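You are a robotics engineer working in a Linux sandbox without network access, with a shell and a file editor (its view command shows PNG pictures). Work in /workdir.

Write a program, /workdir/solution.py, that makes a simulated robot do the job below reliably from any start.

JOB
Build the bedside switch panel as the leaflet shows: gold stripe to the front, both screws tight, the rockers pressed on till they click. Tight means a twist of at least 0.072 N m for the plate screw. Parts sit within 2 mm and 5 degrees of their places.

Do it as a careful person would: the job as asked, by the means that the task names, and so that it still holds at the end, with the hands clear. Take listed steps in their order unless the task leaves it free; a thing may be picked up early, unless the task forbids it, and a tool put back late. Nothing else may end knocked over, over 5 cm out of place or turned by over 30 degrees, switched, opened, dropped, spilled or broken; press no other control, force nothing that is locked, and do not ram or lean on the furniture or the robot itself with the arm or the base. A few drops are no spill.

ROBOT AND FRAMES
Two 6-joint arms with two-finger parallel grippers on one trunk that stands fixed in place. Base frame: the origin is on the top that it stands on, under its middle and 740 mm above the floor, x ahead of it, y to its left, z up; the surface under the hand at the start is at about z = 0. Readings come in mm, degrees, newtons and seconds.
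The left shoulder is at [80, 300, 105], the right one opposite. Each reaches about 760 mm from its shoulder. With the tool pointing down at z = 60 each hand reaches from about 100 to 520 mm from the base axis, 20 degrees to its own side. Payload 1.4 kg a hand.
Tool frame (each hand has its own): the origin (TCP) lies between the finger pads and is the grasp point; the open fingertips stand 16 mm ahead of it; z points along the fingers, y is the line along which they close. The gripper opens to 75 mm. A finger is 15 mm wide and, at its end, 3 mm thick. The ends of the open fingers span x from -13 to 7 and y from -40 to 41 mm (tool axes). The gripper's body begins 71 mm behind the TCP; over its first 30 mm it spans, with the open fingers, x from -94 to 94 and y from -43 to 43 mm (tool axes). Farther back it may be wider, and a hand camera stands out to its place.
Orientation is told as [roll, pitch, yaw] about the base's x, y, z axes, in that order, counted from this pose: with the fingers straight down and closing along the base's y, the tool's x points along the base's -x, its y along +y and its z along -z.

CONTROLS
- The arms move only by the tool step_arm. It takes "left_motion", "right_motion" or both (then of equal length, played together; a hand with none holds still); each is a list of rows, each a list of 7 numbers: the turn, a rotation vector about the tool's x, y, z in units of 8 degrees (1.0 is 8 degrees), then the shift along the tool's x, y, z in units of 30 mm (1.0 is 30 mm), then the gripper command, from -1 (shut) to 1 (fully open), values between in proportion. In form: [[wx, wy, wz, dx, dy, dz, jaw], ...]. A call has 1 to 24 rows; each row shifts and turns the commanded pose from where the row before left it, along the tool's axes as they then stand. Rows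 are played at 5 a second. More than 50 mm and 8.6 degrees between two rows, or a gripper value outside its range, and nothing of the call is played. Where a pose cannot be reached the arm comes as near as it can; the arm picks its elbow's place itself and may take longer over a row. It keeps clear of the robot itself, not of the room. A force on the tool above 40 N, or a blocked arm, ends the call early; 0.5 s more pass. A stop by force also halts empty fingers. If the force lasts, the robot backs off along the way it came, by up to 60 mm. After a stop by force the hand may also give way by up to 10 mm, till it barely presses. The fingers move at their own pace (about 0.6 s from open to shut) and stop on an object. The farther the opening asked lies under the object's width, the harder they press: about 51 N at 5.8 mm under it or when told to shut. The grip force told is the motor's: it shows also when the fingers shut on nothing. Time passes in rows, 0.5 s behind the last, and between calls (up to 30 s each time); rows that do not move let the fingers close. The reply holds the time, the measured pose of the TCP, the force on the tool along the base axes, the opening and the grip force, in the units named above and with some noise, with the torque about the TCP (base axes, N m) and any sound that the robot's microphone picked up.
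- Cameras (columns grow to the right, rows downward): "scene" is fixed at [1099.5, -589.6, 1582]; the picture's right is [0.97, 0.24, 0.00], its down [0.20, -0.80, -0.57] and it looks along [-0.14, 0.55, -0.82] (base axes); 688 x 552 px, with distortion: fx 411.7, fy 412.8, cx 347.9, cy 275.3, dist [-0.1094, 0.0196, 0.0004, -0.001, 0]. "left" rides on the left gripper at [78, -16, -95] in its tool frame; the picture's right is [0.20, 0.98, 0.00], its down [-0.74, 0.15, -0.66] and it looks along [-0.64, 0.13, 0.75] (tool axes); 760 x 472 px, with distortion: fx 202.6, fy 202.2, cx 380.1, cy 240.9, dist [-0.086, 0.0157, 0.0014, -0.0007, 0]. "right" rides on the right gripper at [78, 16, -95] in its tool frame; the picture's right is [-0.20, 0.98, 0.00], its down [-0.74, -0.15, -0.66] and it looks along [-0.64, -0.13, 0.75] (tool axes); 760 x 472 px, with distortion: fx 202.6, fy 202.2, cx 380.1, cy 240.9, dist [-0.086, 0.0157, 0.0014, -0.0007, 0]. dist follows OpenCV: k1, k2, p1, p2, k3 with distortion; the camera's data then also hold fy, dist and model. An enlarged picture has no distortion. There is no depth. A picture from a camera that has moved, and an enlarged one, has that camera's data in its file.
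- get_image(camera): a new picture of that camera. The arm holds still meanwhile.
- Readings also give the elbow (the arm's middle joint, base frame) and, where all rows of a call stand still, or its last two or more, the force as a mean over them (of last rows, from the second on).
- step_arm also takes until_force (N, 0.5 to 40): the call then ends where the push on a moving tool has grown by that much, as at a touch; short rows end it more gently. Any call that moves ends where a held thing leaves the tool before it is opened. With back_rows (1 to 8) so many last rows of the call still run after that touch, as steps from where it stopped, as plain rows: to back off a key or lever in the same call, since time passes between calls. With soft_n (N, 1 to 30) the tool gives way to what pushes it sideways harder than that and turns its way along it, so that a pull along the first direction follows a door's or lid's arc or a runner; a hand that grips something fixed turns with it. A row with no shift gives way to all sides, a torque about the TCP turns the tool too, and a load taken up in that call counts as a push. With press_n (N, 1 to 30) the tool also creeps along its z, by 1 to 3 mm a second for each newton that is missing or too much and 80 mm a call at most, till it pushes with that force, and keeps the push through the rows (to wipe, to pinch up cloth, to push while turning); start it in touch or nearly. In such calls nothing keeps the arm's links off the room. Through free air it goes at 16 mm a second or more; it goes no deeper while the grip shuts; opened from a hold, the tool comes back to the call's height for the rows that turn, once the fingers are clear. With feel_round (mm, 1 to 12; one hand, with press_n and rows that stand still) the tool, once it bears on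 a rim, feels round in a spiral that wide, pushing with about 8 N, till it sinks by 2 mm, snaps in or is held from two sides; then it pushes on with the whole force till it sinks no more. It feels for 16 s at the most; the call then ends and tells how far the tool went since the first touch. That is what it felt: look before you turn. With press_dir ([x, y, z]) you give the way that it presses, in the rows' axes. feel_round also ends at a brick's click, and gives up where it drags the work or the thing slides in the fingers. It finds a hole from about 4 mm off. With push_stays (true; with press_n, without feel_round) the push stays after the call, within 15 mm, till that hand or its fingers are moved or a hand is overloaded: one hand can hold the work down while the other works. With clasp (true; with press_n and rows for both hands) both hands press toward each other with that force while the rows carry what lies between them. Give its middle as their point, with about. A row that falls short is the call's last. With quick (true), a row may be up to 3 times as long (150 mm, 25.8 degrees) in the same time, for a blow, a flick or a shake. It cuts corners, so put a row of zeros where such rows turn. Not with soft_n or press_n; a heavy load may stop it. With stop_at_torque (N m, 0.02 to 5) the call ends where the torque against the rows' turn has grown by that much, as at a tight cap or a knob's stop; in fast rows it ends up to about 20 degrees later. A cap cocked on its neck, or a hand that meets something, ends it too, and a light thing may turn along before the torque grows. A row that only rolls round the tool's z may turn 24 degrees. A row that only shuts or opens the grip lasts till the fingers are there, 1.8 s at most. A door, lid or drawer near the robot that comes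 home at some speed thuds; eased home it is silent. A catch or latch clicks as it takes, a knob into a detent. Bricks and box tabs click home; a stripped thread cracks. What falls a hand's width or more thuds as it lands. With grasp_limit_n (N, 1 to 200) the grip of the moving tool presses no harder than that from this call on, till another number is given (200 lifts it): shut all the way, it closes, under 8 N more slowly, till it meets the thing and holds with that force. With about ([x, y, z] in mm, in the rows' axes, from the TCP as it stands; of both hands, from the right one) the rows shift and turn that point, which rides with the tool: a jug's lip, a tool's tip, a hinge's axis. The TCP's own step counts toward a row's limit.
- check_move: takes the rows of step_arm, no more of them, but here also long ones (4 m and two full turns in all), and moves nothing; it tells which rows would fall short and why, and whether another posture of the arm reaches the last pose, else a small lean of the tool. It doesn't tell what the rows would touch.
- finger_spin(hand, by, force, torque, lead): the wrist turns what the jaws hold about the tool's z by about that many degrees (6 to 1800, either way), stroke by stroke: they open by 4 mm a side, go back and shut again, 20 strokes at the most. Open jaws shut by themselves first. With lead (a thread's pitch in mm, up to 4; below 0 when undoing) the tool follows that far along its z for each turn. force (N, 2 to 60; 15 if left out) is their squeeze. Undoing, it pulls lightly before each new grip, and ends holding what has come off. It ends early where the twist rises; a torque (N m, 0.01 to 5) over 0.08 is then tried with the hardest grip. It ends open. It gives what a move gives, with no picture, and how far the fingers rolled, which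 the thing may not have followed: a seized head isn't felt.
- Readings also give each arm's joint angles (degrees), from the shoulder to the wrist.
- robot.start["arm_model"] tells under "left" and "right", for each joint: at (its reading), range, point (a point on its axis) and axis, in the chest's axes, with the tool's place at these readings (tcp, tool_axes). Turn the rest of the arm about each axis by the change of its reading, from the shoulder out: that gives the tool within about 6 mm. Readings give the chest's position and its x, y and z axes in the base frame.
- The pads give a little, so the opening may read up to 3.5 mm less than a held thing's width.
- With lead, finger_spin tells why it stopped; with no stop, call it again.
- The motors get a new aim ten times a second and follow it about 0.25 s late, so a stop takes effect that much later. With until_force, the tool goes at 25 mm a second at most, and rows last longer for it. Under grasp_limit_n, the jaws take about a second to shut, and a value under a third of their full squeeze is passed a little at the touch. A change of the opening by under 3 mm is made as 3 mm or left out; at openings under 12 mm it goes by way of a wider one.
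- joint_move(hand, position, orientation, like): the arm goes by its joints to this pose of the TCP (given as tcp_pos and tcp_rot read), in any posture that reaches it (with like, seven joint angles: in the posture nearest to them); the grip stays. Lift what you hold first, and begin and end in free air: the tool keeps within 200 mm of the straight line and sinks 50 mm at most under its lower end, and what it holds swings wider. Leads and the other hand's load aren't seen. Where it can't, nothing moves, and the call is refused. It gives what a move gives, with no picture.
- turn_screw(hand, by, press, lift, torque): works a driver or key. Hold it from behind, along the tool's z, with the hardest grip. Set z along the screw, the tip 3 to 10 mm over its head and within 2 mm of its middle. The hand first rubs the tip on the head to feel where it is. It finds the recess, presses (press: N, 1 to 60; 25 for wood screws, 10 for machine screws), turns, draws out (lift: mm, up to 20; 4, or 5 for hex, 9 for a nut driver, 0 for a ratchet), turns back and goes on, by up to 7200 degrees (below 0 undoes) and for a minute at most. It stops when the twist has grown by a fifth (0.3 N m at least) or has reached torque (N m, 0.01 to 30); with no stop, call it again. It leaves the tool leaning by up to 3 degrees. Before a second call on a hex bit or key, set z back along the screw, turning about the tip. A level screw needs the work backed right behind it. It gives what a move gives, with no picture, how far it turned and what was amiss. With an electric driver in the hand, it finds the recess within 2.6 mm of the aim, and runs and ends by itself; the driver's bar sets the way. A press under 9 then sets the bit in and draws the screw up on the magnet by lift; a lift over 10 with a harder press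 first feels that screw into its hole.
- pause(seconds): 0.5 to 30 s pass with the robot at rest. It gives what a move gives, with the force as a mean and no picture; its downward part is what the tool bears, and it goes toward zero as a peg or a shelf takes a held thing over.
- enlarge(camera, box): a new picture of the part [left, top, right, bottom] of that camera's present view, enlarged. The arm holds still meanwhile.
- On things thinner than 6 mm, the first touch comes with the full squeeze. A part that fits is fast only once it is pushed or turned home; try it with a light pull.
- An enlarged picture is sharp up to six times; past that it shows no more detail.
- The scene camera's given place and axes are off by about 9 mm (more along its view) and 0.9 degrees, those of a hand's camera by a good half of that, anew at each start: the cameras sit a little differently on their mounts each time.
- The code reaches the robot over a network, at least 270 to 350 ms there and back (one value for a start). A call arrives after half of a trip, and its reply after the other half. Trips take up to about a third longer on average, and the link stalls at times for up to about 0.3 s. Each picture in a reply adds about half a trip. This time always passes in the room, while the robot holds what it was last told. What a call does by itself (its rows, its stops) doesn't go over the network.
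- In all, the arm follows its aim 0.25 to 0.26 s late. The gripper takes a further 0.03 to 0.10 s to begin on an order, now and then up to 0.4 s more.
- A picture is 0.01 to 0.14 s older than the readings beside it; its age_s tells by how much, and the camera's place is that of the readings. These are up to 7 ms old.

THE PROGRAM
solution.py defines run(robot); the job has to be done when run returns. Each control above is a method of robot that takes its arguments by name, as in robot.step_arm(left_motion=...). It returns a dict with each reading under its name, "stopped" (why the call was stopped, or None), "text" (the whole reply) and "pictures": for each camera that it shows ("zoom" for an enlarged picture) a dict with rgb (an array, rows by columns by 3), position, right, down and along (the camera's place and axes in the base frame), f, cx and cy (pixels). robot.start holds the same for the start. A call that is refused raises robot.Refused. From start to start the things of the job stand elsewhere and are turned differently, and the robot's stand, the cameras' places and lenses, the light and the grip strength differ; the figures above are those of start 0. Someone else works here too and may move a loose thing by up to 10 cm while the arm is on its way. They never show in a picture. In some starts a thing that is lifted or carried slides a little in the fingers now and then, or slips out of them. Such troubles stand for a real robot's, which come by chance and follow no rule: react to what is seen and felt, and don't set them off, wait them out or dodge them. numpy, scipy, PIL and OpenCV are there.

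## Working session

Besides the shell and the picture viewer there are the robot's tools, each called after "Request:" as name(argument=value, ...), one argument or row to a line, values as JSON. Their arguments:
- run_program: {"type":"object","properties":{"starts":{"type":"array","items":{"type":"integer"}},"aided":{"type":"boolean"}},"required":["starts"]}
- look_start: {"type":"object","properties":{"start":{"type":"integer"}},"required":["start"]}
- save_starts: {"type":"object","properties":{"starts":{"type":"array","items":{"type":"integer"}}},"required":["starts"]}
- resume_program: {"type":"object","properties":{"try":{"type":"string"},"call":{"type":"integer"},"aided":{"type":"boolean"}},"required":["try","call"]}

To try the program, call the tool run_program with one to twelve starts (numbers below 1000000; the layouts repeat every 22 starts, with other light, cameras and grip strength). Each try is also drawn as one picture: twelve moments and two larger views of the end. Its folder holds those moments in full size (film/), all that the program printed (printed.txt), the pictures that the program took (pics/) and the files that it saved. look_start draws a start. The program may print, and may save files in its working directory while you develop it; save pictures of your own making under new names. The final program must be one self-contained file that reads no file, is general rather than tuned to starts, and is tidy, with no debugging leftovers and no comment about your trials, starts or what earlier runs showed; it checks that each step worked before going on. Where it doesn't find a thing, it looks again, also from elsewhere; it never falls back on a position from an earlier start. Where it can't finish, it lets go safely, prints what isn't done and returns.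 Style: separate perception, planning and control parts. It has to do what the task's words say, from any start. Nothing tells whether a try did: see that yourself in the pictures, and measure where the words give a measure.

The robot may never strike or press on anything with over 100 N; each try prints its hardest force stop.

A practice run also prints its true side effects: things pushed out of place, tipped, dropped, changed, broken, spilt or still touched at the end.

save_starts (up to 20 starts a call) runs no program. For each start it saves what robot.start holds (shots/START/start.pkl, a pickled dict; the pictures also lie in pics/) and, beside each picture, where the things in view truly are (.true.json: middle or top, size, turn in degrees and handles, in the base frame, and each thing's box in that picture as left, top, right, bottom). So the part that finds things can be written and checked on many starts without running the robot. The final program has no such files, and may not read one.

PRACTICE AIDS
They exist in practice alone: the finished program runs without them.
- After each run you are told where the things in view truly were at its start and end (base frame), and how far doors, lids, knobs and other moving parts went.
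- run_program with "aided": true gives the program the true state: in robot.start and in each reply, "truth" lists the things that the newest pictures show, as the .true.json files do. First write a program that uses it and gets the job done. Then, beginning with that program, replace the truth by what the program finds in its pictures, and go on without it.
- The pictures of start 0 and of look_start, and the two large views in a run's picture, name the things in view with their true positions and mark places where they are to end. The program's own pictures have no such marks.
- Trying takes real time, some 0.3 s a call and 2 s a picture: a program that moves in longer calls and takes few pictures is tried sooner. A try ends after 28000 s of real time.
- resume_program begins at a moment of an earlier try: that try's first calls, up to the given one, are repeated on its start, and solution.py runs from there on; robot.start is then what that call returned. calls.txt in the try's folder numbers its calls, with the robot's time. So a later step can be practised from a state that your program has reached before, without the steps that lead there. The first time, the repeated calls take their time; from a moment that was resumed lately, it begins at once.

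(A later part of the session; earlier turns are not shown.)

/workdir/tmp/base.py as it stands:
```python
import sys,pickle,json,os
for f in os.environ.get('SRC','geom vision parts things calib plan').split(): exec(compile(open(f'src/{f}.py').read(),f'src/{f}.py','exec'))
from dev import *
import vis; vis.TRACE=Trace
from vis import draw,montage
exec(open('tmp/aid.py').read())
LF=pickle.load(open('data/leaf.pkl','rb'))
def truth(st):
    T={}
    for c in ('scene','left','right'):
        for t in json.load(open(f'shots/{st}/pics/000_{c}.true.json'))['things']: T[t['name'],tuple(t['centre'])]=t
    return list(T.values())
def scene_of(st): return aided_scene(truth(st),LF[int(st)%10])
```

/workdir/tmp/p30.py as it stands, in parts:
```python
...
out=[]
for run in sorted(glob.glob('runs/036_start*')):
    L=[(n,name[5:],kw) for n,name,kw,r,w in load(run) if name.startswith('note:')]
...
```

Request:
run_program(
  starts=[88,89,90,91,92,93,96,97,99,100,101,108],
)

```text
start 88: the program ran to its end; ended at 2913 s after 1308 calls; force stops 0; side effects: none; picture: runs/037_start88/film.png
truly, at the start (base frame, mm): wall box middle [473.0, -3.0, 24.0], turned -49.0 degrees; grid frame middle [519.0, -310.0, 17.0], turned 91.0 degrees; switch module middle [563.0, 211.0, 19.0], turned 90.0 degrees; switch module middle [563.0, 263.0, 19.0], turned 90.0 degrees; cover plate middle [407.0, -312.0, 18.0], turned 91.0 degrees; switch module middle [478.0, 486.0, 15.0], turned -157.0 degrees; switch module middle [563.0, 367.0, 19.0], turned 90.0 degrees; switch module middle [563.0, 419.0, 19.0], turned 90.0 degrees; terminal block middle [584.0, -309.0, 14.0], turned 91.0 degrees; telephone jack module middle [400.0, 207.0, 17.0], turned 90.0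 degrees; socket module middle [400.0, 270.0, 17.0], turned 90.0 degrees; switch rocker middle [487.0, 211.0, 10.0], turned 90.0 degrees; switch rocker middle [487.0, 419.0, 10.0], turned 90.0 degrees; switch rocker middle [487.0, 263.0, 10.0], turned 90.0 degrees; switch rocker middle [487.0, 315.0, 10.0], turned 90.0 degrees; switch rocker middle [487.0, 367.0, 10.0], turned 90.0 degrees
truly, at the end (base frame, mm): wall box middle [470.0, 98.0, 24.0], turned 1.0 degrees; switch module middle [383.0, 98.0, 44.0], turned 0.0 degrees; switch module middle [408.0, 98.0, 44.0], turned 0.0 degrees; cover plate middle [471.0, 98.0, 51.0], turned 0.0 degrees; switch module middle [483.0, 98.0, 44.0], turned 180.0 degrees; switch module middle [433.0, 98.0, 44.0], turned -180.0 degrees; switch module middle [458.0, 98.0, 44.0], turned -180.0 degrees; telephone jack module middle [508.0, 98.0, 42.0], turned 0.0 degrees; socket module middle [545.0, 98.0, 42.0], turned 0.0 degrees; switch rocker middle [483.0, 98.0, 61.0], turned 0.0 degrees; switch rocker middle [383.0, 98.0, 61.0], turned -180.0 degrees; switch rocker middle [458.0, 98.0, 61.0], turned 0.0 degrees; switch rocker middle [433.0, 98.0, 61.0], turned 0.0 degrees; switch rocker middle [408.0, 98.0, 61.0], turned 0.0 degrees; plate screw middle [350.0, 97.0, 46.0], turned 157.0 degrees; plate screw middle [590.0, 99.0, 46.0], turned -129.0 degrees
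te96 gr122 sw197 sw237 sw275 sw315 sw343 te384 so406 464 cover plate: the right arm stopped in row 6 (right hand): the held thing left the tool; the commanded pose is now the measured one
502 cover plate: the cover plate is not in the hand
co597 sc869 sc1140 sw1167 sw1199 sw1225 sw1253 sw1287 The panel is built.

start 89: the program ran to its end; ended at 2187 s after 967 calls; force stops 0; side effects: none; picture: runs/037_start89/film.png
truly, at the start (base frame, mm): wall box middle [504.0, 17.0, 24.0], turned 52.0 degrees; grid frame middle [515.0, -316.0, 17.0], turned 90.0 degrees; switch module middle [563.0, 211.0, 19.0], turned 90.0 degrees; switch module middle [563.0, 263.0, 19.0], turned 90.0 degrees; cover plate middle [403.0, -316.0, 18.0], turned 90.0 degrees; switch module middle [563.0, 315.0, 19.0], turned 90.0 degrees; switch module middle [581.0, 418.0, 19.0], turned -30.0 degrees; switch module middle [469.0, 481.0, 15.0], turned -89.0 degrees; terminal block middle [580.0, -316.0, 14.0], turned 90.0 degrees; telephone jack module middle [400.0, 207.0, 17.0], turned 90.0 degrees; socket module middle [400.0, 270.0, 17.0], turned 90.0 degrees; switch rocker middle [487.0, 211.0, 10.0], turned 90.0 degrees; switch rocker middle [487.0, 419.0, 10.0], turned 90.0 degrees; switch rocker middle [487.0, 263.0, 10.0], turned 90.0 degrees; switch rocker middle [471.0, 308.0, 10.0], turned 59.0 degrees; switch rocker middle [487.0, 367.0, 10.0], turned 90.0 degrees
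truly, at the end (base frame, mm): wall box middle [466.0, 101.0, 24.0], turned -2.0 degrees; switch module middle [380.0, 105.0, 44.0], turned -2.0 degrees; switch module middle [404.0, 104.0, 44.0], turned 178.0 degrees; cover plate middle [467.0, 101.0, 51.0], turned -3.0 degrees; switch module middle [430.0, 103.0, 44.0], turned 177.0 degrees; switch module middle [455.0, 102.0, 44.0], turned -3.0 degrees; switch module middle [480.0, 100.0, 44.0], turned -2.0 degrees; telephone jack module middle [504.0, 99.0, 42.0], turned -2.0 degrees; socket module middle [542.0, 98.0, 42.0], turned -2.0 degrees; switch rocker middle [480.0, 100.0, 61.0], turned 178.0 degrees; switch rocker middle [380.0, 105.0, 61.0], turned 178.0 degrees; switch rocker middle [455.0, 102.0, 61.0], turned -3.0 degrees; switch rocker middle [430.0, 103.0, 61.0], turned -3.0 degrees; switch rocker middle [404.0, 104.0, 61.0], turned -3.0 degrees; plate screw middle [586.0, 97.0, 46.0], turned 107.0 degrees; plate screw middle [346.0, 106.0, 46.0], turned 134.0 degrees
te105 gr130 sw212 sw250 sw312 sw352 sw372 te394 so416 co487 sc639 sc826 sw854 sw882 sw911 sw935 sw964 The panel is built.

start 90: the program ran to its end; ended at 2319 s after 986 calls; force stops 1, the hardest at 40 N; side effects: none; picture: runs/037_start90/film.png
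truly, at the start (base frame, mm): wall box middle [475.0, 24.0, 24.0], turned 21.0 degrees; grid frame middle [512.0, -336.0, 17.0], turned 88.0 degrees; switch module middle [563.0, 211.0, 19.0], turned 90.0 degrees; switch module middle [563.0, 263.0, 19.0], turned 90.0 degrees; cover plate middle [400.0, -332.0, 18.0], turned 88.0 degrees; switch module middle [563.0, 315.0, 19.0], turned 90.0 degrees; switch module middle [563.0, 367.0, 19.0], turned 90.0 degrees; switch module middle [563.0, 419.0, 19.0], turned 90.0 degrees; terminal block middle [577.0, -338.0, 14.0], turned 88.0 degrees; telephone jack module middle [400.0, 207.0, 17.0], turned 90.0 degrees; socket module middle [400.0, 270.0, 17.0], turned 90.0 degrees; switch rocker middle [487.0, 211.0, 10.0], turned 90.0 degrees; switch rocker middle [487.0, 419.0, 10.0], turned 90.0 degrees; switch rocker middle [487.0, 263.0, 10.0], turned 90.0 degrees; switch rocker middle [487.0, 315.0, 10.0], turned 90.0 degrees; switch rocker middle [487.0, 367.0, 10.0], turned 90.0 degrees
truly, at the end (base frame, mm): wall box middle [449.0, 96.0, 24.0], turned 5.0 degrees; switch module middle [363.0, 87.0, 44.0], turned 5.0 degrees; switch module middle [388.0, 89.0, 44.0], turned -175.0 degrees; cover plate middle [450.0, 95.0, 51.0], turned 5.0 degrees; switch module middle [412.0, 92.0, 44.0], turned -175.0 degrees; switch module middle [438.0, 94.0, 44.0], turned -175.0 degrees; switch module middle [463.0, 96.0, 44.0], turned -175.0 degrees; telephone jack module middle [487.0, 98.0, 42.0], turned 5.0 degrees; socket module middle [524.0, 102.0, 42.0], turned 5.0 degrees; switch rocker middle [463.0, 96.0, 61.0], turned 6.0 degrees; switch rocker middle [363.0, 87.0, 61.0], turned -175.0 degrees; switch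 rocker middle [438.0, 94.0, 61.0], turned 6.0 degrees; switch rocker middle [412.0, 92.0, 61.0], turned -174.0 degrees; switch rocker middle [388.0, 89.0, 61.0], turned 5.0 degrees; plate screw middle [330.0, 85.0, 46.0], turned 95.0 degrees; plate screw middle [569.0, 107.0, 46.0], turned 9.0 degrees
te98 gr122 sw194 sw229 sw263 sw314 sw346 te370 so394 co465 sc642 sc839 sw862 sw891 sw914 sw938 sw965 The panel is built.

start 91: the program ran to its end; ended at 2499 s after 1082 calls; force stops 0; side effects: none; picture: runs/037_start91/film.png
truly, at the start (base frame, mm): wall box middle [487.0, -8.0, 24.0], turned 146.0 degrees; grid frame middle [504.0, -301.0, 17.0], turned 92.0 degrees; switch module middle [563.0, 211.0, 19.0], turned 90.0 degrees; switch module middle [585.0, 489.0, 15.0], turned -64.0 degrees; cover plate middle [392.0, -304.0, 18.0], turned 92.0 degrees; switch module middle [563.0, 315.0, 19.0], turned 90.0 degrees; switch module middle [563.0, 367.0, 19.0], turned 90.0 degrees; switch module middle [563.0, 419.0, 19.0], turned 90.0 degrees; terminal block middle [569.0, -299.0, 14.0], turned 92.0 degrees; telephone jack module middle [400.0, 207.0, 17.0], turned 90.0 degrees; socket module middle [400.0, 270.0, 17.0], turned 90.0 degrees; switch rocker middle [467.0, 221.0, 10.0], turned 72.0 degrees; switch rocker middle [487.0, 419.0, 10.0], turned 90.0 degrees; switch rocker middle [487.0, 263.0, 10.0], turned 90.0 degrees; switch rocker middle [473.0, 306.0, 10.0], turned -84.0 degrees; switch rocker middle [487.0, 367.0, 10.0], turned 90.0 degrees
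truly, at the end (base frame, mm): wall box middle [471.0, 90.0, 24.0], turned -7.0 degrees; switch module middle [384.0, 100.0, 44.0], turned -7.0 degrees; switch module middle [483.0, 87.0, 44.0], turned -7.0 degrees; cover plate middle [469.0, 89.0, 51.0], turned -7.0 degrees; switch module middle [409.0, 97.0, 44.0], turned 173.0 degrees; switch module middle [434.0, 94.0, 44.0], turned 173.0 degrees; switch module middle [458.0, 91.0, 44.0], turned 173.0 degrees; telephone jack module middle [508.0, 84.0, 42.0], turned -7.0 degrees; socket module middle [545.0, 80.0, 42.0], turned -7.0 degrees; switch rocker middle [513.0, 77.0, 61.0], turned 173.0 degrees; switch rocker middle [487.0, 420.0, 10.0], turned 90.0 degrees; switch rocker middle [486.0, 264.0, 10.0], turned 90.0 degrees; switch rocker middle [472.0, 307.0, 10.0], turned -84.0 degrees; switch rocker middle [487.0, 368.0, 10.0], turned 90.0 degrees; plate screw middle [590.0, 75.0, 46.0], turned 99.0 degrees; plate screw middle [352.0, 105.0, 46.0], turned 115.0 degrees
te107 116 grid frame: the grid frame is not in the hand
gr163 sw227 sw263 sw301 sw335 sw374 te398 so433 co502 sc655 sc833 948 switch rocker: the switch rocker was not gripped
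965 switch rocker: the switch rocker is not where it was
1007 switch rocker: the switch rocker was not gripped
1024 switch rocker: the switch rocker is not where it was
1050 switch rocker: the switch rocker is not where it was
1077 switch rocker: the switch rocker is not where it was
Stopped: the switch rocker could not be fitted.
Not done: switch rocker 5, switch rocker 4, switch rocker 3, switch rocker 2, switch rocker 1.

start 92: the program ran to its end; ended at 2480 s after 1126 calls; force stops 0; side effects: none; picture: runs/037_start92/film.png
truly, at the start (base frame, mm): wall box middle [520.0, -21.0, 24.0], turned 46.0 degrees; grid frame middle [508.0, -320.0, 17.0], turned 94.0 degrees; switch module middle [563.0, 211.0, 19.0], turned 90.0 degrees; switch module middle [563.0, 263.0, 19.0], turned 90.0 degrees; cover plate middle [397.0, -327.0, 18.0], turned 94.0 degrees; switch module middle [563.0, 315.0, 19.0], turned 90.0 degrees; switch module middle [563.0, 367.0, 19.0], turned 90.0 degrees; switch module middle [564.0, 485.0, 15.0], turned -142.0 degrees; terminal block middle [573.0, -316.0, 14.0], turned 94.0 degrees; telephone jack module middle [400.0, 207.0, 17.0], turned 90.0 degrees; socket module middle [400.0, 270.0, 17.0], turned 90.0 degrees; switch rocker middle [487.0, 211.0, 10.0], turned 90.0 degrees; switch rocker middle [487.0, 419.0, 10.0], turned 90.0 degrees; switch rocker middle [487.0, 263.0, 10.0], turned 90.0 degrees; switch rocker middle [487.0, 315.0, 10.0], turned 90.0 degrees; switch rocker middle [487.0, 367.0, 10.0], turned 90.0 degrees
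truly, at the end (base frame, mm): wall box middle [459.0, 91.0, 24.0], turned 1.0 degrees; switch module middle [372.0, 89.0, 44.0], turned 1.0 degrees; switch module middle [397.0, 89.0, 44.0], turned -179.0 degrees; cover plate middle [458.0, 91.0, 51.0], turned 1.0 degrees; switch module middle [422.0, 90.0, 44.0], turned -179.0 degrees; switch module middle [447.0, 91.0, 44.0], turned -179.0 degrees; switch module middle [472.0, 91.0, 44.0], turned -179.0 degrees; telephone jack module middle [497.0, 91.0, 42.0], turned 1.0 degrees; socket module middle [534.0, 92.0, 42.0], turned 1.0 degrees; switch rocker middle [472.0, 91.0, 61.0], turned -179.0 degrees; switch rocker middle [372.0, 89.0, 61.0], turned -179.0 degrees; switch rocker middle [447.0, 91.0, 61.0], turned 1.0 degrees; switch rocker middle [422.0, 90.0, 61.0], turned 1.0 degrees; switch rocker middle [397.0, 89.0, 61.0], turned -178.0 degrees; plate screw middle [339.0, 88.0, 46.0], turned 87.0 degrees; plate screw middle [579.0, 94.0, 46.0], turned 2.0 degrees
te67 gr89 sw165 sw205 sw249 sw287 sw353 te375 so401 co469 sc699 sc965 sw999 sw1025 sw1053 sw1079 sw1105 The panel is built.

start 93: the program ran to its end; ended at 1794 s after 717 calls; force stops 0; side effects: none; picture: runs/037_start93/film.png
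truly, at the start (base frame, mm): wall box middle [498.0, 24.0, 24.0], turned -7.0 degrees; grid frame middle [517.0, -328.0, 17.0], turned 90.0 degrees; switch module middle [563.0, 211.0, 19.0], turned 90.0 degrees; switch module middle [480.0, 484.0, 15.0], turned 176.0 degrees; cover plate middle [405.0, -328.0, 18.0], turned 90.0 degrees; switch module middle [538.0, 488.0, 15.0], turned 52.0 degrees; switch module middle [578.0, 306.0, 19.0], turned -137.0 degrees; switch module middle [563.0, 419.0, 19.0], turned 90.0 degrees; terminal block middle [582.0, -328.0, 14.0], turned 90.0 degrees; telephone jack module middle [400.0, 207.0, 17.0], turned 90.0 degrees; socket module middle [400.0, 270.0, 17.0], turned 90.0 degrees; switch rocker middle [487.0, 211.0, 10.0], turned 90.0 degrees; switch rocker middle [487.0, 419.0, 10.0], turned 90.0 degrees; switch rocker middle [487.0, 263.0, 10.0], turned 90.0 degrees; switch rocker middle [487.0, 315.0, 10.0], turned 90.0 degrees; switch rocker middle [487.0, 367.0, 10.0], turned 90.0 degrees
truly, at the end (base frame, mm): wall box middle [386.0, -17.0, 24.0], turned 87.0 degrees; switch module middle [382.0, -104.0, 44.0], turned 87.0 degrees; switch module middle [386.0, -30.0, 44.0], turned -93.0 degrees; cover plate middle [388.0, -17.0, 51.0], turned 87.0 degrees; switch module middle [388.0, -5.0, 44.0], turned 87.0 degrees; switch module middle [383.0, -80.0, 44.0], turned -93.0 degrees; switch module middle [385.0, -55.0, 44.0], turned -93.0 degrees; telephone jack module middle [389.0, 20.0, 42.0], turned 87.0 degrees; socket module middle [391.0, 58.0, 42.0], turned 87.0 degrees; switch rocker middle [487.0, 211.0, 10.0], turned 90.0 degrees; switch rocker middle [487.0, 419.0, 10.0], turned 90.0 degrees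; switch rocker middle [487.0, 263.0, 10.0], turned 90.0 degrees; switch rocker middle [487.0, 315.0, 10.0], turned 90.0 degrees; switch rocker middle [487.0, 367.0, 10.0], turned 90.0 degrees; plate screw middle [375.0, 372.0, 17.0], turned 90.0 degrees; plate screw middle [375.0, 328.0, 17.0], turned 90.0 degrees
te102 gr138 sw201 sw255 sw289 sw323 sw348 te376 so398 488 cover plate: the cover plate was not gripped
527 cover plate: the box is not to be seen
568 cover plate: the box is not to be seen
608 cover plate: the box is not to be seen
649 cover plate: the box is not to be seen
690 cover plate: the box is not to be seen
Stopped: the cover plate could not be fitted.
Not done: cover plate, screw 2, screw 1, switch rocker 5, switch rocker 4, switch rocker 3, switch rocker 2, switch rocker 1.

start 96: the program ran to its end; ended at 2526 s after 1120 calls; force stops 0; side effects: none; picture: runs/037_start96/film.png
truly, at the start (base frame, mm): wall box middle [498.0, -27.0, 24.0], turned -7.0 degrees; grid frame middle [508.0, -298.0, 17.0], turned 95.0 degrees; switch module middle [563.0, 211.0, 19.0], turned 90.0 degrees; switch module middle [563.0, 263.0, 19.0], turned 90.0 degrees; cover plate middle [396.0, -307.0, 18.0], turned 95.0 degrees; switch module middle [563.0, 315.0, 19.0], turned 90.0 degrees; switch module middle [528.0, 482.0, 15.0], turned -87.0 degrees; switch module middle [581.0, 380.0, 19.0], turned 91.0 degrees; terminal block middle [572.0, -292.0, 14.0], turned 95.0 degrees; telephone jack module middle [400.0, 207.0, 17.0], turned 90.0 degrees; socket module middle [400.0, 270.0, 17.0], turned 90.0 degrees; switch rocker middle [487.0, 211.0, 10.0], turned 90.0 degrees; switch rocker middle [487.0, 419.0, 10.0],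 turned 90.0 degrees; switch rocker middle [487.0, 263.0, 10.0], turned 90.0 degrees; switch rocker middle [487.0, 315.0, 10.0], turned 90.0 degrees; switch rocker middle [487.0, 367.0, 10.0], turned 90.0 degrees
truly, at the end (base frame, mm): wall box middle [473.0, 98.0, 24.0], turned -3.0 degrees; switch module middle [387.0, 102.0, 44.0], turned -3.0 degrees; switch module middle [411.0, 101.0, 44.0], turned 176.0 degrees; cover plate middle [473.0, 97.0, 51.0], turned -3.0 degrees; switch module middle [436.0, 99.0, 44.0], turned 176.0 degrees; switch module middle [486.0, 96.0, 44.0], turned -4.0 degrees; switch module middle [461.0, 98.0, 44.0], turned 177.0 degrees; telephone jack module middle [511.0, 95.0, 42.0], turned -3.0 degrees; socket module middle [548.0, 93.0, 42.0], turned -4.0 degrees; switch rocker middle [486.0, 96.0, 61.0], turned -3.0 degrees; switch rocker middle [387.0, 102.0, 61.0], turned 176.0 degrees; switch rocker middle [461.0, 98.0, 61.0], turned -3.0 degrees; switch rocker middle [436.0, 99.0, 61.0], turned -3.0 degrees; switch rocker middle [411.0, 101.0, 61.0], turned -3.0 degrees; plate screw middle [353.0, 105.0, 46.0], turned 156.0 degrees; plate screw middle [593.0, 91.0, 46.0], turned -136.0 degrees
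te89 gr115 sw199 sw257 sw291 sw329 sw374 te398 so420 co488 sc662 sc960 sw1008 sw1037 sw1061 sw1087 sw1117 The panel is built.

start 97: the program ran to its end; ended at 2358 s after 1026 calls; force stops 0; side effects: none; picture: runs/037_start97/film.png
truly, at the start (base frame, mm): wall box middle [472.0, 78.0, 24.0], turned -168.0 degrees; grid frame middle [521.0, -296.0, 17.0], turned 94.0 degrees; switch module middle [563.0, 211.0, 19.0], turned 90.0 degrees; switch module middle [583.0, 269.0, 19.0], turned -103.0 degrees; cover plate middle [409.0, -305.0, 18.0], turned 94.0 degrees; switch module middle [563.0, 315.0, 19.0], turned 90.0 degrees; switch module middle [563.0, 367.0, 19.0], turned 90.0 degrees; switch module middle [533.0, 487.0, 15.0], turned -66.0 degrees; terminal block middle [586.0, -291.0, 14.0], turned 94.0 degrees; telephone jack module middle [400.0, 207.0, 17.0], turned 90.0 degrees; socket module middle [400.0, 270.0, 17.0], turned 90.0 degrees; switch rocker middle [487.0, 211.0, 10.0], turned 90.0 degrees; switch rocker middle [487.0, 419.0, 10.0], turned 90.0 degrees; switch rocker middle [487.0, 263.0, 10.0], turned 90.0 degrees; switch rocker middle [487.0, 315.0, 10.0], turned 90.0 degrees; switch rocker middle [487.0, 367.0, 10.0], turned 90.0 degrees
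truly, at the end (base frame, mm): wall box middle [463.0, 100.0, 24.0], turned -7.0 degrees; switch module middle [377.0, 111.0, 44.0], turned -7.0 degrees; switch module middle [402.0, 108.0, 44.0], turned 173.0 degrees; cover plate middle [463.0, 100.0, 51.0], turned -7.0 degrees; switch module middle [427.0, 105.0, 44.0], turned 173.0 degrees; switch module middle [451.0, 102.0, 44.0], turned 173.0 degrees; switch module middle [476.0, 98.0, 44.0], turned -7.0 degrees; telephone jack module middle [501.0, 96.0, 42.0], turned -7.0 degrees; socket module middle [538.0, 91.0, 42.0], turned -7.0 degrees; switch rocker middle [476.0, 98.0, 61.0], turned 173.0 degrees; switch rocker middle [377.0, 111.0, 61.0], turned 173.0 degrees; switch rocker middle [451.0, 102.0, 61.0], turned -7.0 degrees; switch rocker middle [427.0, 105.0, 61.0], turned 173.0 degrees; switch rocker middle [402.0, 108.0, 61.0], turned 173.0 degrees; plate screw middle [344.0, 114.0, 46.0], turned -174.0 degrees; plate screw middle [582.0, 85.0, 46.0], turned 3.0 degrees
te125 gr153 sw233 sw267 sw299 sw339 sw373 te408 so430 co502 sc688 sc888 sw914 sw943 sw970 sw997 sw1023 The panel is built.

start 99: the program did not end by itself; ended at 3379 s after 1500 calls; force stops 0; side effects: none; picture: runs/037_start99/film.png
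truly, at the start (base frame, mm): wall box middle [492.0, 5.0, 24.0], turned 91.0 degrees; grid frame middle [513.0, -298.0, 17.0], turned 87.0 degrees; switch module middle [563.0, 211.0, 19.0], turned 90.0 degrees; switch module middle [563.0, 263.0, 19.0], turned 90.0 degrees; cover plate middle [401.0, -292.0, 18.0], turned 87.0 degrees; switch module middle [563.0, 315.0, 19.0], turned 90.0 degrees; switch module middle [469.0, 483.0, 15.0], turned -20.0 degrees; switch module middle [591.0, 482.0, 15.0], turned 110.0 degrees; terminal block middle [578.0, -301.0, 14.0], turned 87.0 degrees; telephone jack module middle [400.0, 207.0, 17.0], turned 90.0 degrees; socket module middle [400.0, 270.0, 17.0], turned 90.0 degrees; switch rocker middle [487.0, 211.0, 10.0], turned 90.0 degrees; switch rocker middle [487.0, 419.0, 10.0], turned 90.0 degrees; switch rocker middle [487.0, 263.0, 10.0], turned 90.0 degrees; switch rocker middle [487.0, 315.0, 10.0], turned 90.0 degrees; switch rocker middle [487.0, 367.0, 10.0], turned 90.0 degrees
truly, at the end (base frame, mm): wall box middle [475.0, 107.0, 24.0], turned 1.0 degrees; switch module middle [388.0, 105.0, 44.0], turned 1.0 degrees; switch module middle [413.0, 106.0, 44.0], turned -179.0 degrees; cover plate middle [473.0, 107.0, 51.0], turned 1.0 degrees; switch module middle [438.0, 106.0, 44.0], turned -179.0 degrees; switch module middle [488.0, 107.0, 44.0], turned 1.0 degrees; switch module middle [463.0, 107.0, 44.0], turned -179.0 degrees; telephone jack module middle [512.0, 108.0, 42.0], turned 1.0 degrees; socket module middle [549.0, 108.0, 42.0], turned 1.0 degrees; switch rocker middle [494.0, 150.0, 61.0], turned -125.0 degrees; switch rocker middle [413.0, 106.0, 61.0], turned -178.0 degrees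; switch rocker middle [488.0, 107.0, 61.0], turned -179.0 degrees; switch rocker middle [463.0, 107.0, 61.0], turned -179.0 degrees; switch rocker middle [438.0, 106.0, 61.0], turned -178.0 degrees; plate screw middle [355.0, 106.0, 46.0], turned 137.0 degrees; plate screw middle [595.0, 109.0, 46.0], turned 42.0 degrees
te72 gr94 sw162 sw204 sw250 sw313 sw355 te411 526 socket module: the socket module does not go in
so617 co683 sc840 sc1100 1195 switch rocker: the switch rocker is not where it was
1337 switch rocker: the switch rocker does not go in
sw1387 sw1411 sw1441 sw1471 1471 switch rocker: no switch rocker is found within reach
CAP
Traceback (most recent call last):
  File "solution.py", line 2783, in run
    part()
    ~~~~^^
  File "solution.py", line 2764, in work
    self.take_step(*self.todo[0])
    ~~~~~~~~~~~~~~^^^^^^^^^^^^^^^
  File "solution.py", line 2749, in take_step
    self.attempt(kind, kind.seats[index], getattr(self, side), station, again)
    ~~~~~~~~~~~~^^^^^^^^^^^^^^^^^^^^^^^^^^^^^^^^^^^^^^^^^^^^^^^^^^^^^^^^^^^^^^
  File "solution.py", line 2729, in attempt
    self.look_round(side)
    ~~~~~~~~~~~~~~~^^^^^^
  File "solution.py", line 2186, in look_round
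    shots += self.tour(self.use(arm), self.scene.obstacles(), attempt > 0)
             ~~~~~~~~~^^^^^^^^^^^^^^^^^^^^^^^^^^^^^^^^^^^^^^^^^^^^^^^^^^^^
  File "solution.py", line 2074, in tour
    arm.travel(next(poses, arm.calibration.tool(q)), obstacles)
    ~~~~~~~~~~^^^^^^^^^^^^^^^^^^^^^^^^^^^^^^^^^^^^^^^^^^^^^^^^^
  File "solution.py", line 1806, in travel
    if self.drive(way, speed):
       ~~~~~~~~~~^^^^^^^^^^^^
  File "solution.py", line 1790, in drive
    done = self.send(commands + commands[-1:], **options)
  File "solution.py", line 1761, in send
    self.note(self.robot.step_arm(**{f"{self.side}_motion": part.tolist()}, **options))
              ~~~~~~~~~~~~~~~~~~~^^^^^^^^^^^^^^^^^^^^^^^^^^^^^^^^^^^^^^^^^^^^^^^^^^^^^
  File "solution.py", line 2806, in call
    if self.n > 1500: print('CAP'); raise KeyboardInterrupt
                                    ^^^^^^^^^^^^^^^^^^^^^^^
KeyboardInterrupt

start 100: the program ran to its end; ended at 2752 s after 1234 calls; force stops 0; side effects: none; picture: runs/037_start100/film.png
truly, at the start (base frame, mm): wall box middle [511.0, 18.0, 24.0], turned 96.0 degrees; grid frame middle [519.0, -303.0, 17.0], turned 81.0 degrees; switch module middle [563.0, 211.0, 19.0], turned 90.0 degrees; switch module middle [563.0, 263.0, 19.0], turned 90.0 degrees; cover plate middle [408.0, -286.0, 18.0], turned 81.0 degrees; switch module middle [508.0, 477.0, 15.0], turned 51.0 degrees; switch module middle [563.0, 367.0, 19.0], turned 90.0 degrees; switch module middle [604.0, 488.0, 15.0], turned -14.0 degrees; terminal block middle [583.0, -313.0, 14.0], turned 81.0 degrees; telephone jack module middle [400.0, 207.0, 17.0], turned 90.0 degrees; socket module middle [400.0, 270.0, 17.0], turned 90.0 degrees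; switch rocker middle [487.0, 211.0, 10.0], turned 90.0 degrees; switch rocker middle [487.0, 419.0, 10.0], turned 90.0 degrees; switch rocker middle [487.0, 263.0, 10.0], turned 90.0 degrees; switch rocker middle [487.0, 315.0, 10.0], turned 90.0 degrees; switch rocker middle [498.0, 363.0, 10.0], turned 114.0 degrees
truly, at the end (base frame, mm): wall box middle [475.0, 87.0, 24.0], turned -8.0 degrees; grid frame middle [476.0, 86.0, 43.0], turned -8.0 degrees; switch module middle [390.0, 99.0, 44.0], turned -8.0 degrees; switch module middle [414.0, 95.0, 44.0], turned 172.0 degrees; cover plate middle [476.0, 86.0, 51.0], turned -8.0 degrees; switch module middle [464.0, 88.0, 44.0], turned -8.0 degrees; switch module middle [439.0, 92.0, 44.0], turned 172.0 degrees; switch module middle [488.0, 85.0, 44.0], turned -8.0 degrees; telephone jack module middle [513.0, 81.0, 42.0], turned -8.0 degrees; socket module middle [550.0, 76.0, 42.0], turned -8.0 degrees; switch rocker middle [488.0, 85.0, 61.0], turned 172.0 degrees; switch rocker middle [390.0, 99.0, 61.0], turned -8.0 degrees; switch rocker middle [464.0, 88.0, 61.0], turned 172.0 degrees; switch rocker middle [439.0, 92.0, 61.0], turned 172.0 degrees; switch rocker middle [414.0, 95.0, 61.0], turned 172.0 degrees; plate screw middle [594.0, 70.0, 46.0], turned 105.0 degrees
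184 terminal block: the terminal block does not go in
te243 gr270 sw344 sw378 sw418 sw442 sw482 te517 so556 co640 sc805 sc1084 sw1109 sw1146 sw1171 sw1200 sw1231 The panel is built.

start 101: the program ran to its end; ended at 2397 s after 1004 calls; force stops 0; side effects: none; picture: runs/037_start101/film.png
truly, at the start (base frame, mm): wall box middle [478.0, -42.0, 24.0], turned 161.0 degrees; grid frame middle [518.0, -301.0, 17.0], turned 90.0 degrees; switch module middle [563.0, 211.0, 19.0], turned 90.0 degrees; switch module middle [563.0, 263.0, 19.0], turned 90.0 degrees; cover plate middle [406.0, -302.0, 18.0], turned 90.0 degrees; switch module middle [563.0, 315.0, 19.0], turned 90.0 degrees; switch module middle [563.0, 367.0, 19.0], turned 90.0 degrees; switch module middle [563.0, 419.0, 19.0], turned 90.0 degrees; terminal block middle [583.0, -301.0, 14.0], turned 90.0 degrees; telephone jack module middle [400.0, 207.0, 17.0], turned 90.0 degrees; socket module middle [400.0, 270.0, 17.0], turned 90.0 degrees; switch rocker middle [487.0, 211.0, 10.0], turned 90.0 degrees; switch rocker middle [487.0, 419.0, 10.0], turned 90.0 degrees; switch rocker middle [487.0, 263.0, 10.0], turned 90.0 degrees; switch rocker middle [487.0, 315.0, 10.0], turned 90.0 degrees; switch rocker middle [487.0, 367.0, 10.0], turned 90.0 degrees
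truly, at the end (base frame, mm): wall box middle [479.0, 95.0, 24.0], turned -6.0 degrees; switch module middle [393.0, 105.0, 44.0], turned -6.0 degrees; switch module middle [418.0, 102.0, 44.0], turned 174.0 degrees; cover plate middle [479.0, 95.0, 51.0], turned -6.0 degrees; switch module middle [443.0, 99.0, 44.0], turned 174.0 degrees; switch module middle [467.0, 97.0, 44.0], turned 174.0 degrees; switch module middle [492.0, 94.0, 44.0], turned 174.0 degrees; telephone jack module middle [517.0, 91.0, 42.0], turned -6.0 degrees; socket module middle [554.0, 87.0, 42.0], turned -6.0 degrees; switch rocker middle [492.0, 94.0, 61.0], turned 174.0 degrees; switch rocker middle [393.0, 105.0, 61.0], turned 174.0 degrees; switch rocker middle [467.0, 97.0, 61.0], turned -5.0 degrees; switch rocker middle [443.0, 99.0, 61.0], turned 174.0 degrees; switch rocker middle [418.0, 102.0, 61.0], turned 174.0 degrees; plate screw middle [360.0, 109.0, 46.0], turned -159.0 degrees; plate screw middle [598.0, 82.0, 46.0], turned 45.0 degrees
te105 gr125 sw187 sw221 sw261 sw297 sw331 te353 so377 co445 sc603 sc821 sw854 sw910 sw941 sw973 sw1001 The panel is built.

start 108: the program did not end by itself; ended at 3319 s after 1500 calls; force stops 0; side effects: none; picture: runs/037_start108/film.png
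truly, at the start (base frame, mm): wall box middle [482.0, -12.0, 24.0], turned -46.0 degrees; grid frame middle [511.0, -343.0, 17.0], turned 86.0 degrees; switch module middle [563.0, 211.0, 19.0], turned 90.0 degrees; switch module middle [563.0, 263.0, 19.0], turned 90.0 degrees; cover plate middle [399.0, -334.0, 18.0], turned 86.0 degrees; switch module middle [563.0, 315.0, 19.0], turned 90.0 degrees; switch module middle [563.0, 367.0, 19.0], turned 90.0 degrees; switch module middle [563.0, 419.0, 19.0], turned 90.0 degrees; terminal block middle [576.0, -348.0, 14.0], turned 86.0 degrees; telephone jack module middle [400.0, 207.0, 17.0], turned 90.0 degrees; socket module middle [400.0, 270.0, 17.0], turned 90.0 degrees; switch rocker middle [487.0, 211.0, 10.0], turned 90.0 degrees; switch rocker middle [487.0, 419.0, 10.0], turned 90.0 degrees; switch rocker middle [471.0, 257.0, 10.0], turned 179.0 degrees; switch rocker middle [487.0, 315.0, 10.0], turned 90.0 degrees; switch rocker middle [487.0, 367.0, 10.0], turned 90.0 degrees
truly, at the end (base frame, mm): wall box middle [460.0, 107.0, 24.0], turned 0.0 degrees; switch module middle [373.0, 107.0, 44.0], turned 0.0 degrees; switch module middle [397.0, 107.0, 44.0], turned 180.0 degrees; cover plate middle [459.0, 107.0, 51.0], turned -1.0 degrees; switch module middle [422.0, 107.0, 44.0], turned 0.0 degrees; switch module middle [448.0, 107.0, 44.0], turned 180.0 degrees; switch module middle [473.0, 107.0, 44.0], turned 180.0 degrees; telephone jack module middle [497.0, 107.0, 42.0], turned -1.0 degrees; socket module middle [535.0, 106.0, 42.0], turned -1.0 degrees; switch rocker middle [473.0, 107.0, 61.0], turned -180.0 degrees; switch rocker middle [480.0, 419.0, 26.0], turned 89.0 degrees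; switch rocker middle [448.0, 107.0, 61.0], turned 180.0 degrees; switch rocker middle [422.0, 107.0, 61.0], turned 180.0 degrees; switch rocker middle [397.0, 107.0, 61.0], turned 0.0 degrees; plate screw middle [580.0, 107.0, 46.0], turned 67.0 degrees; plate screw middle [340.0, 107.0, 46.0], turned 116.0 degrees
te100 gr126 sw201 sw248 sw282 sw318 sw356 te380 so402 co474 sc679 sc854 sw889 sw922 sw1013 1147 switch rocker: the switch rocker does not go in
sw1210 1340 switch rocker: the switch rocker does not go in
1369 switch rocker: the switch rocker is not where it was
1402 switch rocker: no switch rocker is found within reach
1436 switch rocker: no switch rocker is found within reach
1471 switch rocker: no switch rocker is found within reach
CAP
Traceback (most recent call last):
  File "solution.py", line 2783, in run
    part()
    ~~~~^^
  File "solution.py", line 2764, in work
    self.take_step(*self.todo[0])
    ~~~~~~~~~~~~~~^^^^^^^^^^^^^^^
  File "solution.py", line 2749, in take_step
    self.attempt(kind, kind.seats[index], getattr(self, side), station, again)
    ~~~~~~~~~~~~^^^^^^^^^^^^^^^^^^^^^^^^^^^^^^^^^^^^^^^^^^^^^^^^^^^^^^^^^^^^^^
  File "solution.py", line 2729, in attempt
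    self.look_round(side)
    ~~~~~~~~~~~~~~~^^^^^^
  File "solution.py", line 2186, in look_round
    shots += self.tour(self.use(arm), self.scene.obstacles(), attempt > 0)
             ~~~~~~~~~^^^^^^^^^^^^^^^^^^^^^^^^^^^^^^^^^^^^^^^^^^^^^^^^^^^^
  File "solution.py", line 2075, in tour
    shots.append(arm.look(None))
                 ~~~~~~~~^^^^^^
  File "solution.py", line 1726, in look
    data = self.robot.get_image(camera=self.side)["pictures"][self.side]
           ~~~~~~~~~~~~~~~~~~~~^^^^^^^^^^^^^^^^^^
  File "solution.py", line 2806, in call
    if self.n > 1500: print('CAP'); raise KeyboardInterrupt
                                    ^^^^^^^^^^^^^^^^^^^^^^^
KeyboardInterrupt
```

```bash
cd /workdir; sed -i "s/036_start\*/037_start*/; s/notes36/notes37/" tmp/p30.py && ./py tmp/p30.py && sed -i 's/notes36/notes37/' tmp/p31.py tmp/p32.py tmp/p33.py tmp/p35.py; cat tmp/p33.py; ./py tmp/p33.py rocker 2>&1 | cut -c1-200
```

```text
import sys,os,glob
os.environ['SRC']='geom vision parts things calib plan plan2 plan3'
exec(open('tmp/base.py').read())
want=sys.argv[1];f=lambda v:' '.join(f'{x:4.1f}' for x in v);k=0
for run,L in pickle.load(open('data/notes37.pkl','rb')):
    for i,(n,name,kw) in enumerate(L):
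        if name=='choice': g=kw['grip'];k=0
        if name=='insert' and want in kw['kind'] and not('47' in run and n>1720):
            lg=kw['log'];ok=not(L[i+1][1]=='land' and k<7) and k<7
            if len(sys.argv)<3 or not ok or k: print(run[14:],n,f"{g[1]}/{g[0]} s{kw['short']}",k,'OK' if ok else '--',' >'.join(f(v) for v in lg[:5]))
            k+=1
100 1106 15/0 s0.0 0 OK -1.6  1.0  9.5 >-2.2  2.1  3.3 > 1.0 -0.4  2.6 > 1.8  0.4  0.3 > 1.8  0.4  0.3
100 1131 10/0 s0.0 0 -- -2.0  0.6  8.8 >-4.0  0.8  3.1 >-1.2 -0.4  3.2 >-1.3 -0.6  2.8 >-1.3 -1.2  2.9
100 1143 10/0 s0.0 1 OK -3.3  1.0  8.0 >-3.1  1.2  3.1 > 0.7  0.1  2.6 > 1.2 -0.2 -0.0 > 1.2 -0.2 -0.0
100 1168 5/0 s0.0 0 OK -0.1  1.9 11.9 >-1.9  3.2  2.9 > 1.7  1.2  3.0 > 1.3  0.6  0.5 > 1.3  0.6  0.5
100 1197 5/0 s0.0 0 OK -1.4  0.5  9.9 >-1.6  1.4  3.9 > 1.4  0.7  2.5 > 1.6  0.5  0.3 > 1.6  0.5  0.3
100 1228 0/0 s0.0 0 OK -1.6  1.8  9.2 >-0.6  1.4  3.3 >-0.1  0.6  2.6 >-1.2  0.7  0.9 >-1.2  0.7  0.9
101 851 15/0 s0.0 0 OK -1.4  1.6  8.1 >-1.4  2.8  3.0 > 1.2  0.8  2.5 > 1.8  0.3  0.4 > 1.8  0.3  0.4
101 892 10/0 s0.0 0 -- -3.2  3.1 11.3 >-2.8  3.1  5.1 > 1.4 -0.0  4.2 > 0.7 -2.0  3.0 > 0.9 -0.1  3.1
101 907 10/0 s0.0 1 OK -1.4  2.3 10.8 >-2.4  2.5  3.2 > 1.8  0.7  2.5 > 1.3  0.2  0.2 > 1.3  0.2  0.2
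101 938 5/0 s0.0 0 OK -1.9  1.7 10.3 >-2.2  1.9  4.1 > 2.0  0.1  4.0 > 1.1  0.7  0.3 > 1.1  0.7  0.3
101 970 0/0 s0.0 0 OK -2.2  1.6 10.2 >-3.0  2.3  4.7 >-0.3  1.2  3.2 > 2.0 -0.0  2.8 > 0.9  0.4  0.8
101 998 0/0 s0.0 0 OK -1.4  1.5  9.9 >-1.9  1.6  4.0 > 1.3  0.5  3.7 >-0.0  1.0  0.2 >-0.0  1.0  0.2
108 886 0/270 s0.0 0 OK  0.7  1.0 14.7 >-5.0  1.6  3.6 >-0.2 -1.9  2.9 > 0.3 -0.6  1.0 > 0.3 -0.6  1.0
108 919 5/0 s0.0 0 OK -1.0  0.5 11.3 >-6.0  2.9  3.8 >-0.6 -1.3  3.0 >-0.1 -0.1  0.8 >-0.1 -0.1  0.8
108 944 0/0 s0.0 0 -- -0.1  0.5  9.4 >-4.0  2.8  2.8 >-3.7  1.5  2.4 >-2.7  1.9  2.6 >-3.5  0.9  3.5
108 957 0/0 s0.0 1 -- -1.4  0.3 10.6 >-5.4  2.7  3.1 >-5.8  0.4  3.0 >-5.6  0.7  2.8 >-4.4  0.6  2.9
108 974 0/0 s0.0 2 --  0.4 -3.3  8.1 >-2.0 -1.8  3.6 >-2.1 -1.9  3.2 >-1.6 -1.1  3.2 >-1.3 -0.9  3.2
108 991 0/0 s0.0 3 -- -6.5  1.7  6.3 >-5.9  1.3  5.8 >-6.1  1.6  5.8 >-5.9  2.0  5.7 >-5.5  2.3  5.7
108 1010 0/0 s0.0 4 OK  1.0  0.6  9.1 >-1.3  0.5  3.8 >-0.5 -0.1  3.2 >-0.2  0.2  1.0 >-0.2  0.2  1.0
108 1037 0/0 s0.0 0 -- -2.4  1.7  9.6 >-4.9  2.5  3.3 >-4.9  1.0  3.2 >-4.8  0.3  3.2 >-3.7  0.5  3.2
108 1054 0/0 s0.0 1 -- -1.6  1.8  6.8 >-4.0  2.5  3.5 >-4.1  0.9  3.1 >-3.7  1.0  3.2 >-1.6 -0.4  3.2
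108 1069 0/0 s0.0 2 -- -2.2 -0.1  8.3 >-5.1  0.2  4.8 >-4.9 -0.2  4.1 >-4.0  1.9  4.1 >-3.1  2.4  4.1
108 1082 0/0 s0.0 3 -- -1.8 -1.0  8.6 >-3.2  0.3  4.4 >-3.2 -0.0  3.8 >-2.7  0.3  3.7 >-2.6  0.7  3.8
108 1098 0/0 s0.0 4 -- -2.1  1.7  6.7 >-3.7  1.4  4.0 >-3.3 -0.6  3.6 >-1.3 -1.3  3.9 >-1.1 -0.8  3.5
108 1115 0/0 s0.0 5 -- -3.6  3.1  5.7 >-4.6  2.1  3.5 >-4.2  1.4  3.3 >-4.1  1.6  3.3 >-3.7  1.3  3.2
108 1132 0/0 s0.0 6 --  0.4 -1.8 10.6 >-2.8  0.2  4.2 >-2.2  0.8  3.6 >-2.1  0.6  3.4 >-1.8  0.8  3.4
108 1147 0/0 s0.0 7 -- -0.9 -1.4  9.8 >-1.5 -0.7  3.5 >-1.4 -0.9  2.9 >-1.3 -0.8  3.0 >-1.1 -0.6  3.0
108 1188 10/0 s0.0 0 -- -2.6  1.4  9.2 >-4.7  2.5  3.4 >-1.1 -0.7  3.7 >-1.3 -0.6  3.3 >-1.7 -1.2  4.2
108 1207 10/0 s0.0 1 OK -3.1  1.6  7.4 >-4.5  1.9  3.4 >-3.9  1.3  3.3 > 0.1 -1.4  3.8 > 0.9 -1.1  0.9
108 1240 0/0 s0.0 0 -- -2.8  0.8  9.6 >-5.0  1.3  3.2 >-5.3  0.5  2.7 >-4.7  1.1  2.8 >-3.7 -0.2  2.8
108 1256 0/0 s0.0 1 --  3.0  0.5  9.4 >-1.0  1.9  3.2 >-0.7  0.5  2.7 >-0.6  0.3  2.7 >-0.3  0.9  2.7
108 1269 0/0 s0.0 2 -- -1.3 -2.2 10.5 >-4.2  0.3  4.1 >-4.5 -0.6  3.5 >-3.9  0.0  3.6 >-3.5  0.3  3.6
108 1282 0/0 s0.0 3 -- -2.2 -2.2  9.8 >-3.7 -1.7  3.8 >-4.1 -2.4  3.5 >-3.6 -1.8  3.5 >-3.3 -1.6  3.7
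108 1297 0/0 s0.0 4 -- -1.4 -0.3 11.4 >-5.6  0.9  4.0 >-6.1 -0.9  3.8 >-5.8 -0.7  3.8 >-5.2 -0.9  4.0
108 1310 0/0 s0.0 5 --  1.9 -0.0 10.2 >-3.2  0.8  3.6 >-2.7 -0.2  3.3 >-2.5  0.4  3.3 >-1.2 -1.1  3.4
108 1323 0/0 s0.0 6 -- -0.4 -2.2 10.1 >-4.1 -0.4  3.9 >-4.3 -1.2  3.4 >-4.1 -0.9  3.3 >-3.6  0.3  3.3
108 1340 0/0 s0.0 7 --  0.8 -2.8 12.3 >-5.2 -0.4  3.9 >-5.3 -1.1  3.3 >-5.0 -0.9  3.4 >-4.6 -0.1  3.6
88 1164 15/0 s0.0 0 OK -1.1  1.5  9.5 >-2.0  1.0  3.7 > 0.5 -1.1  3.7 > 0.9 -1.1  1.4 > 0.9 -1.1  1.4
88 1196 10/0 s0.0 0 OK -1.8  1.0 11.3 >-3.4  1.7  3.6 > 0.7 -0.8  3.3 > 1.1 -0.3  0.8 > 1.1 -0.3  0.8
88 1222 5/0 s0.0 0 OK -2.2  1.5 11.0 >-2.2  1.3  3.9 > 0.9 -0.3  3.5 > 1.6 -0.3  0.8 > 1.6 -0.3  0.8
88 1250 5/0 s0.0 0 OK -0.9  1.5 10.6 >-0.6  1.2  5.3 > 0.7 -1.4  3.7 > 0.9 -0.6  1.3 > 0.9 -0.6  1.3
88 1284 0/0 s0.0 0 OK -1.5  1.2  7.8 >-1.6  0.6  4.3 >-1.6  0.3  3.8 >-1.0  0.4  3.9 >-1.4 -1.7  4.2
89 851 0/270 s0.0 0 OK -1.5  2.6  9.5 >-1.2  2.6  3.7 > 0.8 -0.1  2.8 > 1.0  0.2  0.2 > 1.0  0.2  0.2
89 879 5/0 s0.0 0 OK -0.7  1.0 10.1 >-2.3  2.3  3.6 > 0.9 -0.6  3.1 > 1.2 -0.1  0.8 > 1.2 -0.1  0.8
89 908 0/0 s0.0 0 OK -2.1  1.0  9.2 >-2.0  1.0  3.5 >-1.2  0.4  2.9 >-0.2 -1.6  2.9 > 0.8  0.2  0.3
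89 932 0/0 s0.0 0 OK -2.5  1.4  9.9 >-1.5  1.9  4.1 >-0.7  0.7  3.0 > 0.8 -1.6  2.1 > 1.2 -0.3  0.1
89 961 0/0 s0.0 0 OK -1.9  1.6  9.4 >-2.4  3.3  3.3 >-0.3  0.2  3.3 >-0.2  0.4  0.6 >-0.2  0.4  0.6
90 859 15/0 s0.0 0 OK -1.3  2.0 11.5 >-0.0  1.6  5.6 > 2.1  0.0  3.8 > 1.7  0.3  0.2 > 1.7  0.3  0.2
90 888 10/0 s0.0 0 OK -0.9  2.0  9.6 >-0.6  1.8  4.0 > 1.2 -0.2  3.1 > 1.4  0.3  0.4 > 1.4  0.3  0.4
90 911 10/0 s0.0 0 OK -2.4  1.0  7.4 >-2.8  2.4  3.4 > 1.2  0.8  2.9 > 0.6 -0.4  0.4 > 0.6 -0.4  0.4
90 935 10/0 s0.0 0 OK -2.5  1.8  8.5 >-1.5  2.1  4.1 > 1.1  0.5  3.2 > 0.8  0.2  0.8 > 0.8  0.2  0.8
90 962 5/0 s0.0 0 OK -0.6  1.7  9.8 >-2.0  3.3  3.2 > 1.8  0.4  2.9 > 1.3  1.0  0.0 > 1.3  1.0  0.0
91 865 0/270 s0.0 0 OK -3.3  0.4  7.4 >-2.3  0.6  2.7 > 5.0 -3.3  3.8 > 4.4 -2.1  1.4 > 4.4 -2.1  1.4
92 996 0/270 s0.0 0 OK -1.1  0.9  9.8 >-1.8  2.2  3.3 > 0.8 -0.0  2.7 > 0.4  0.4 -0.3 > 0.4  0.4 -0.3
92 1022 10/0 s0.0 0 OK -0.7  1.5  9.5 >-1.2  2.3  3.3 > 0.8 -0.7  3.3 > 0.5 -0.3  0.3 > 0.5 -0.3  0.3
92 1050 5/0 s0.0 0 OK -0.6  1.5  9.7 >-0.9  1.2  5.3 > 0.0 -0.8  3.6 > 0.1 -0.2  0.8 > 0.1 -0.2  0.8
92 1076 0/0 s0.0 0 OK -0.8  0.6  8.9 >-1.6  1.6  4.5 >-1.3  0.9  3.7 > 0.8 -0.8  3.6 > 0.2 -0.2  0.8
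92 1102 0/0 s0.0 0 OK -2.9  2.2  7.8 >-1.4  1.6  5.0 > 0.3  0.1  3.7 >-0.3  0.1  0.6 >-0.3  0.1  0.6
96 988 15/0 s0.0 0 -- -0.8 -0.0 10.8 >-2.1  1.3  3.8 >-0.4  1.1  3.6 >-0.2  1.0  3.6 >-0.7 -0.7  3.7
96 1005 15/0 s0.0 1 OK -2.7  0.8  7.5 >-1.5  1.2  3.5 > 0.9  0.0  2.9 > 1.7 -0.3  0.6 > 1.7 -0.3  0.6
96 1034 10/0 s0.0 0 OK -0.9  1.8 10.3 >-1.9  1.8  3.6 > 1.2  0.0  3.0 > 1.3 -0.3  0.4 > 1.3 -0.3  0.4
96 1058 5/0 s0.0 0 OK -1.1  0.8  8.8 >-0.9 -0.1  5.4 > 0.4 -1.5  2.8 > 0.9 -0.6  0.4 > 0.9 -0.6  0.4
96 1084 0/0 s0.0 0 OK -0.8  1.2 10.8 >-2.0  2.6  3.5 >-1.2  1.7  3.7 > 0.7 -0.4  3.1 > 0.3  0.8  1.0
96 1114 0/0 s0.0 0 OK -1.3  0.5  9.9 >-1.0  0.5  5.9 >-0.0 -0.2  3.9 >-0.4  0.6  0.4 >-0.4  0.6  0.4
97 911 0/90 s0.0 0 OK  1.0  2.6  9.2 >-1.3  2.2  2.2 > 0.3  1.8  1.3 > 0.0  0.1 -1.9 > 0.0  0.1 -1.9
97 940 10/0 s0.0 0 OK -2.0  2.2  7.4 >-1.6  2.3  3.3 > 1.9 -0.9  3.3 > 1.4 -0.7  0.6 > 1.4 -0.7  0.6
97 967 5/0 s0.0 0 OK -2.0  0.9  9.8 >-0.9  0.7  4.9 >-0.7 -0.6  3.8 > 1.1 -0.4  1.4 > 1.1 -0.4  1.4
97 994 0/0 s0.0 0 OK -1.0  1.8 10.5 >-1.4  1.5  4.3 > 1.1 -1.3  2.9 > 2.0 -0.9  0.9 > 2.0 -0.9  0.9
97 1020 0/0 s0.0 0 OK -1.6  1.3 10.3 >-1.6  1.4  3.9 > 0.1 -1.2  2.9 > 0.7 -0.7  0.5 > 0.7 -0.7  0.5
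99 1136 0/270 s0.0 0 OK  4.6 -0.5  9.5 >-6.5  4.2  1.2 >-5.8  4.7  0.7 >-6.1  4.1  1.3 >-6.1  4.1  1.3
99 1250 10/0 s0.0 0 -- -3.0  1.3 15.7 >-2.1  2.1 16.5 > 6.1 -3.9 18.8 > 5.8 -5.2 15.4 > 5.7 -5.2 15.5
99 1265 10/0 s0.0 1 -- -1.9  0.2 15.6 >-1.3  0.6 16.6 > 7.8 -6.4 19.3 > 7.5 -5.3 14.8 > 9.2 -5.8 18.6
99 1280 10/0 s0.0 2 -- -3.1 -4.4 13.9 >-2.5 -4.0 13.6 > 1.9  4.3  9.9 > 1.4  3.8  9.3 > 1.5  4.6 10.0
99 1289 10/0 s0.0 3 -- -0.9  0.5  9.3 > 1.0  0.1 10.1 > 6.7 11.0 10.3 > 6.2 10.8 10.4 > 7.4 10.3 11.8
99 1304 10/0 s0.0 4 -- -2.7  2.2 12.0 > 3.9 -0.0 12.5 >12.7 -7.3 13.2 >11.5 -6.4 10.1 >12.4 -6.6 11.0
99 1317 10/0 s0.0 5 -- -2.2  1.5 11.3 > 1.8  0.9 12.0 >13.5 -6.4 12.3 >10.5 -7.2  4.2 >12.9 -8.4  6.6
99 1326 10/0 s0.0 6 -- -2.1 -0.4  9.4 > 0.2 -0.2  7.8 > 1.6  3.4  7.2 > 1.0  2.9  4.6 > 1.1  3.1  5.1
99 1337 10/0 s0.0 7 -- -1.6 -1.0  9.3 >-1.5  0.7  5.8 >-1.6  0.9  5.5 >-2.2  0.5  5.0 >-1.7  1.1  5.5
99 1384 0/90 s0.0 0 OK -0.8  0.4  9.5 >-3.2  2.1  3.2 >-0.4  0.6  2.0 >-1.7  0.9 -0.4 >-1.7  0.9 -0.4
99 1408 5/0 s0.0 0 OK -2.1  2.8  8.4 >-2.6  3.9  4.0 > 1.0 -1.1  4.1 > 0.3 -0.1  0.8 > 0.3 -0.1  0.8
99 1438 5/0 s0.0 0 OK -1.8  1.4  9.2 >-3.1  2.9  3.9 > 0.8 -1.0  3.7 > 0.2 -0.1  1.0 > 0.2 -0.1  1.0
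99 1468 0/0 s0.0 0 OK -2.4  1.6 10.0 >-1.6  1.7  4.0 >-1.7  0.8  3.8 >-1.1  0.0  3.8 > 1.2 -1.3  3.8
```

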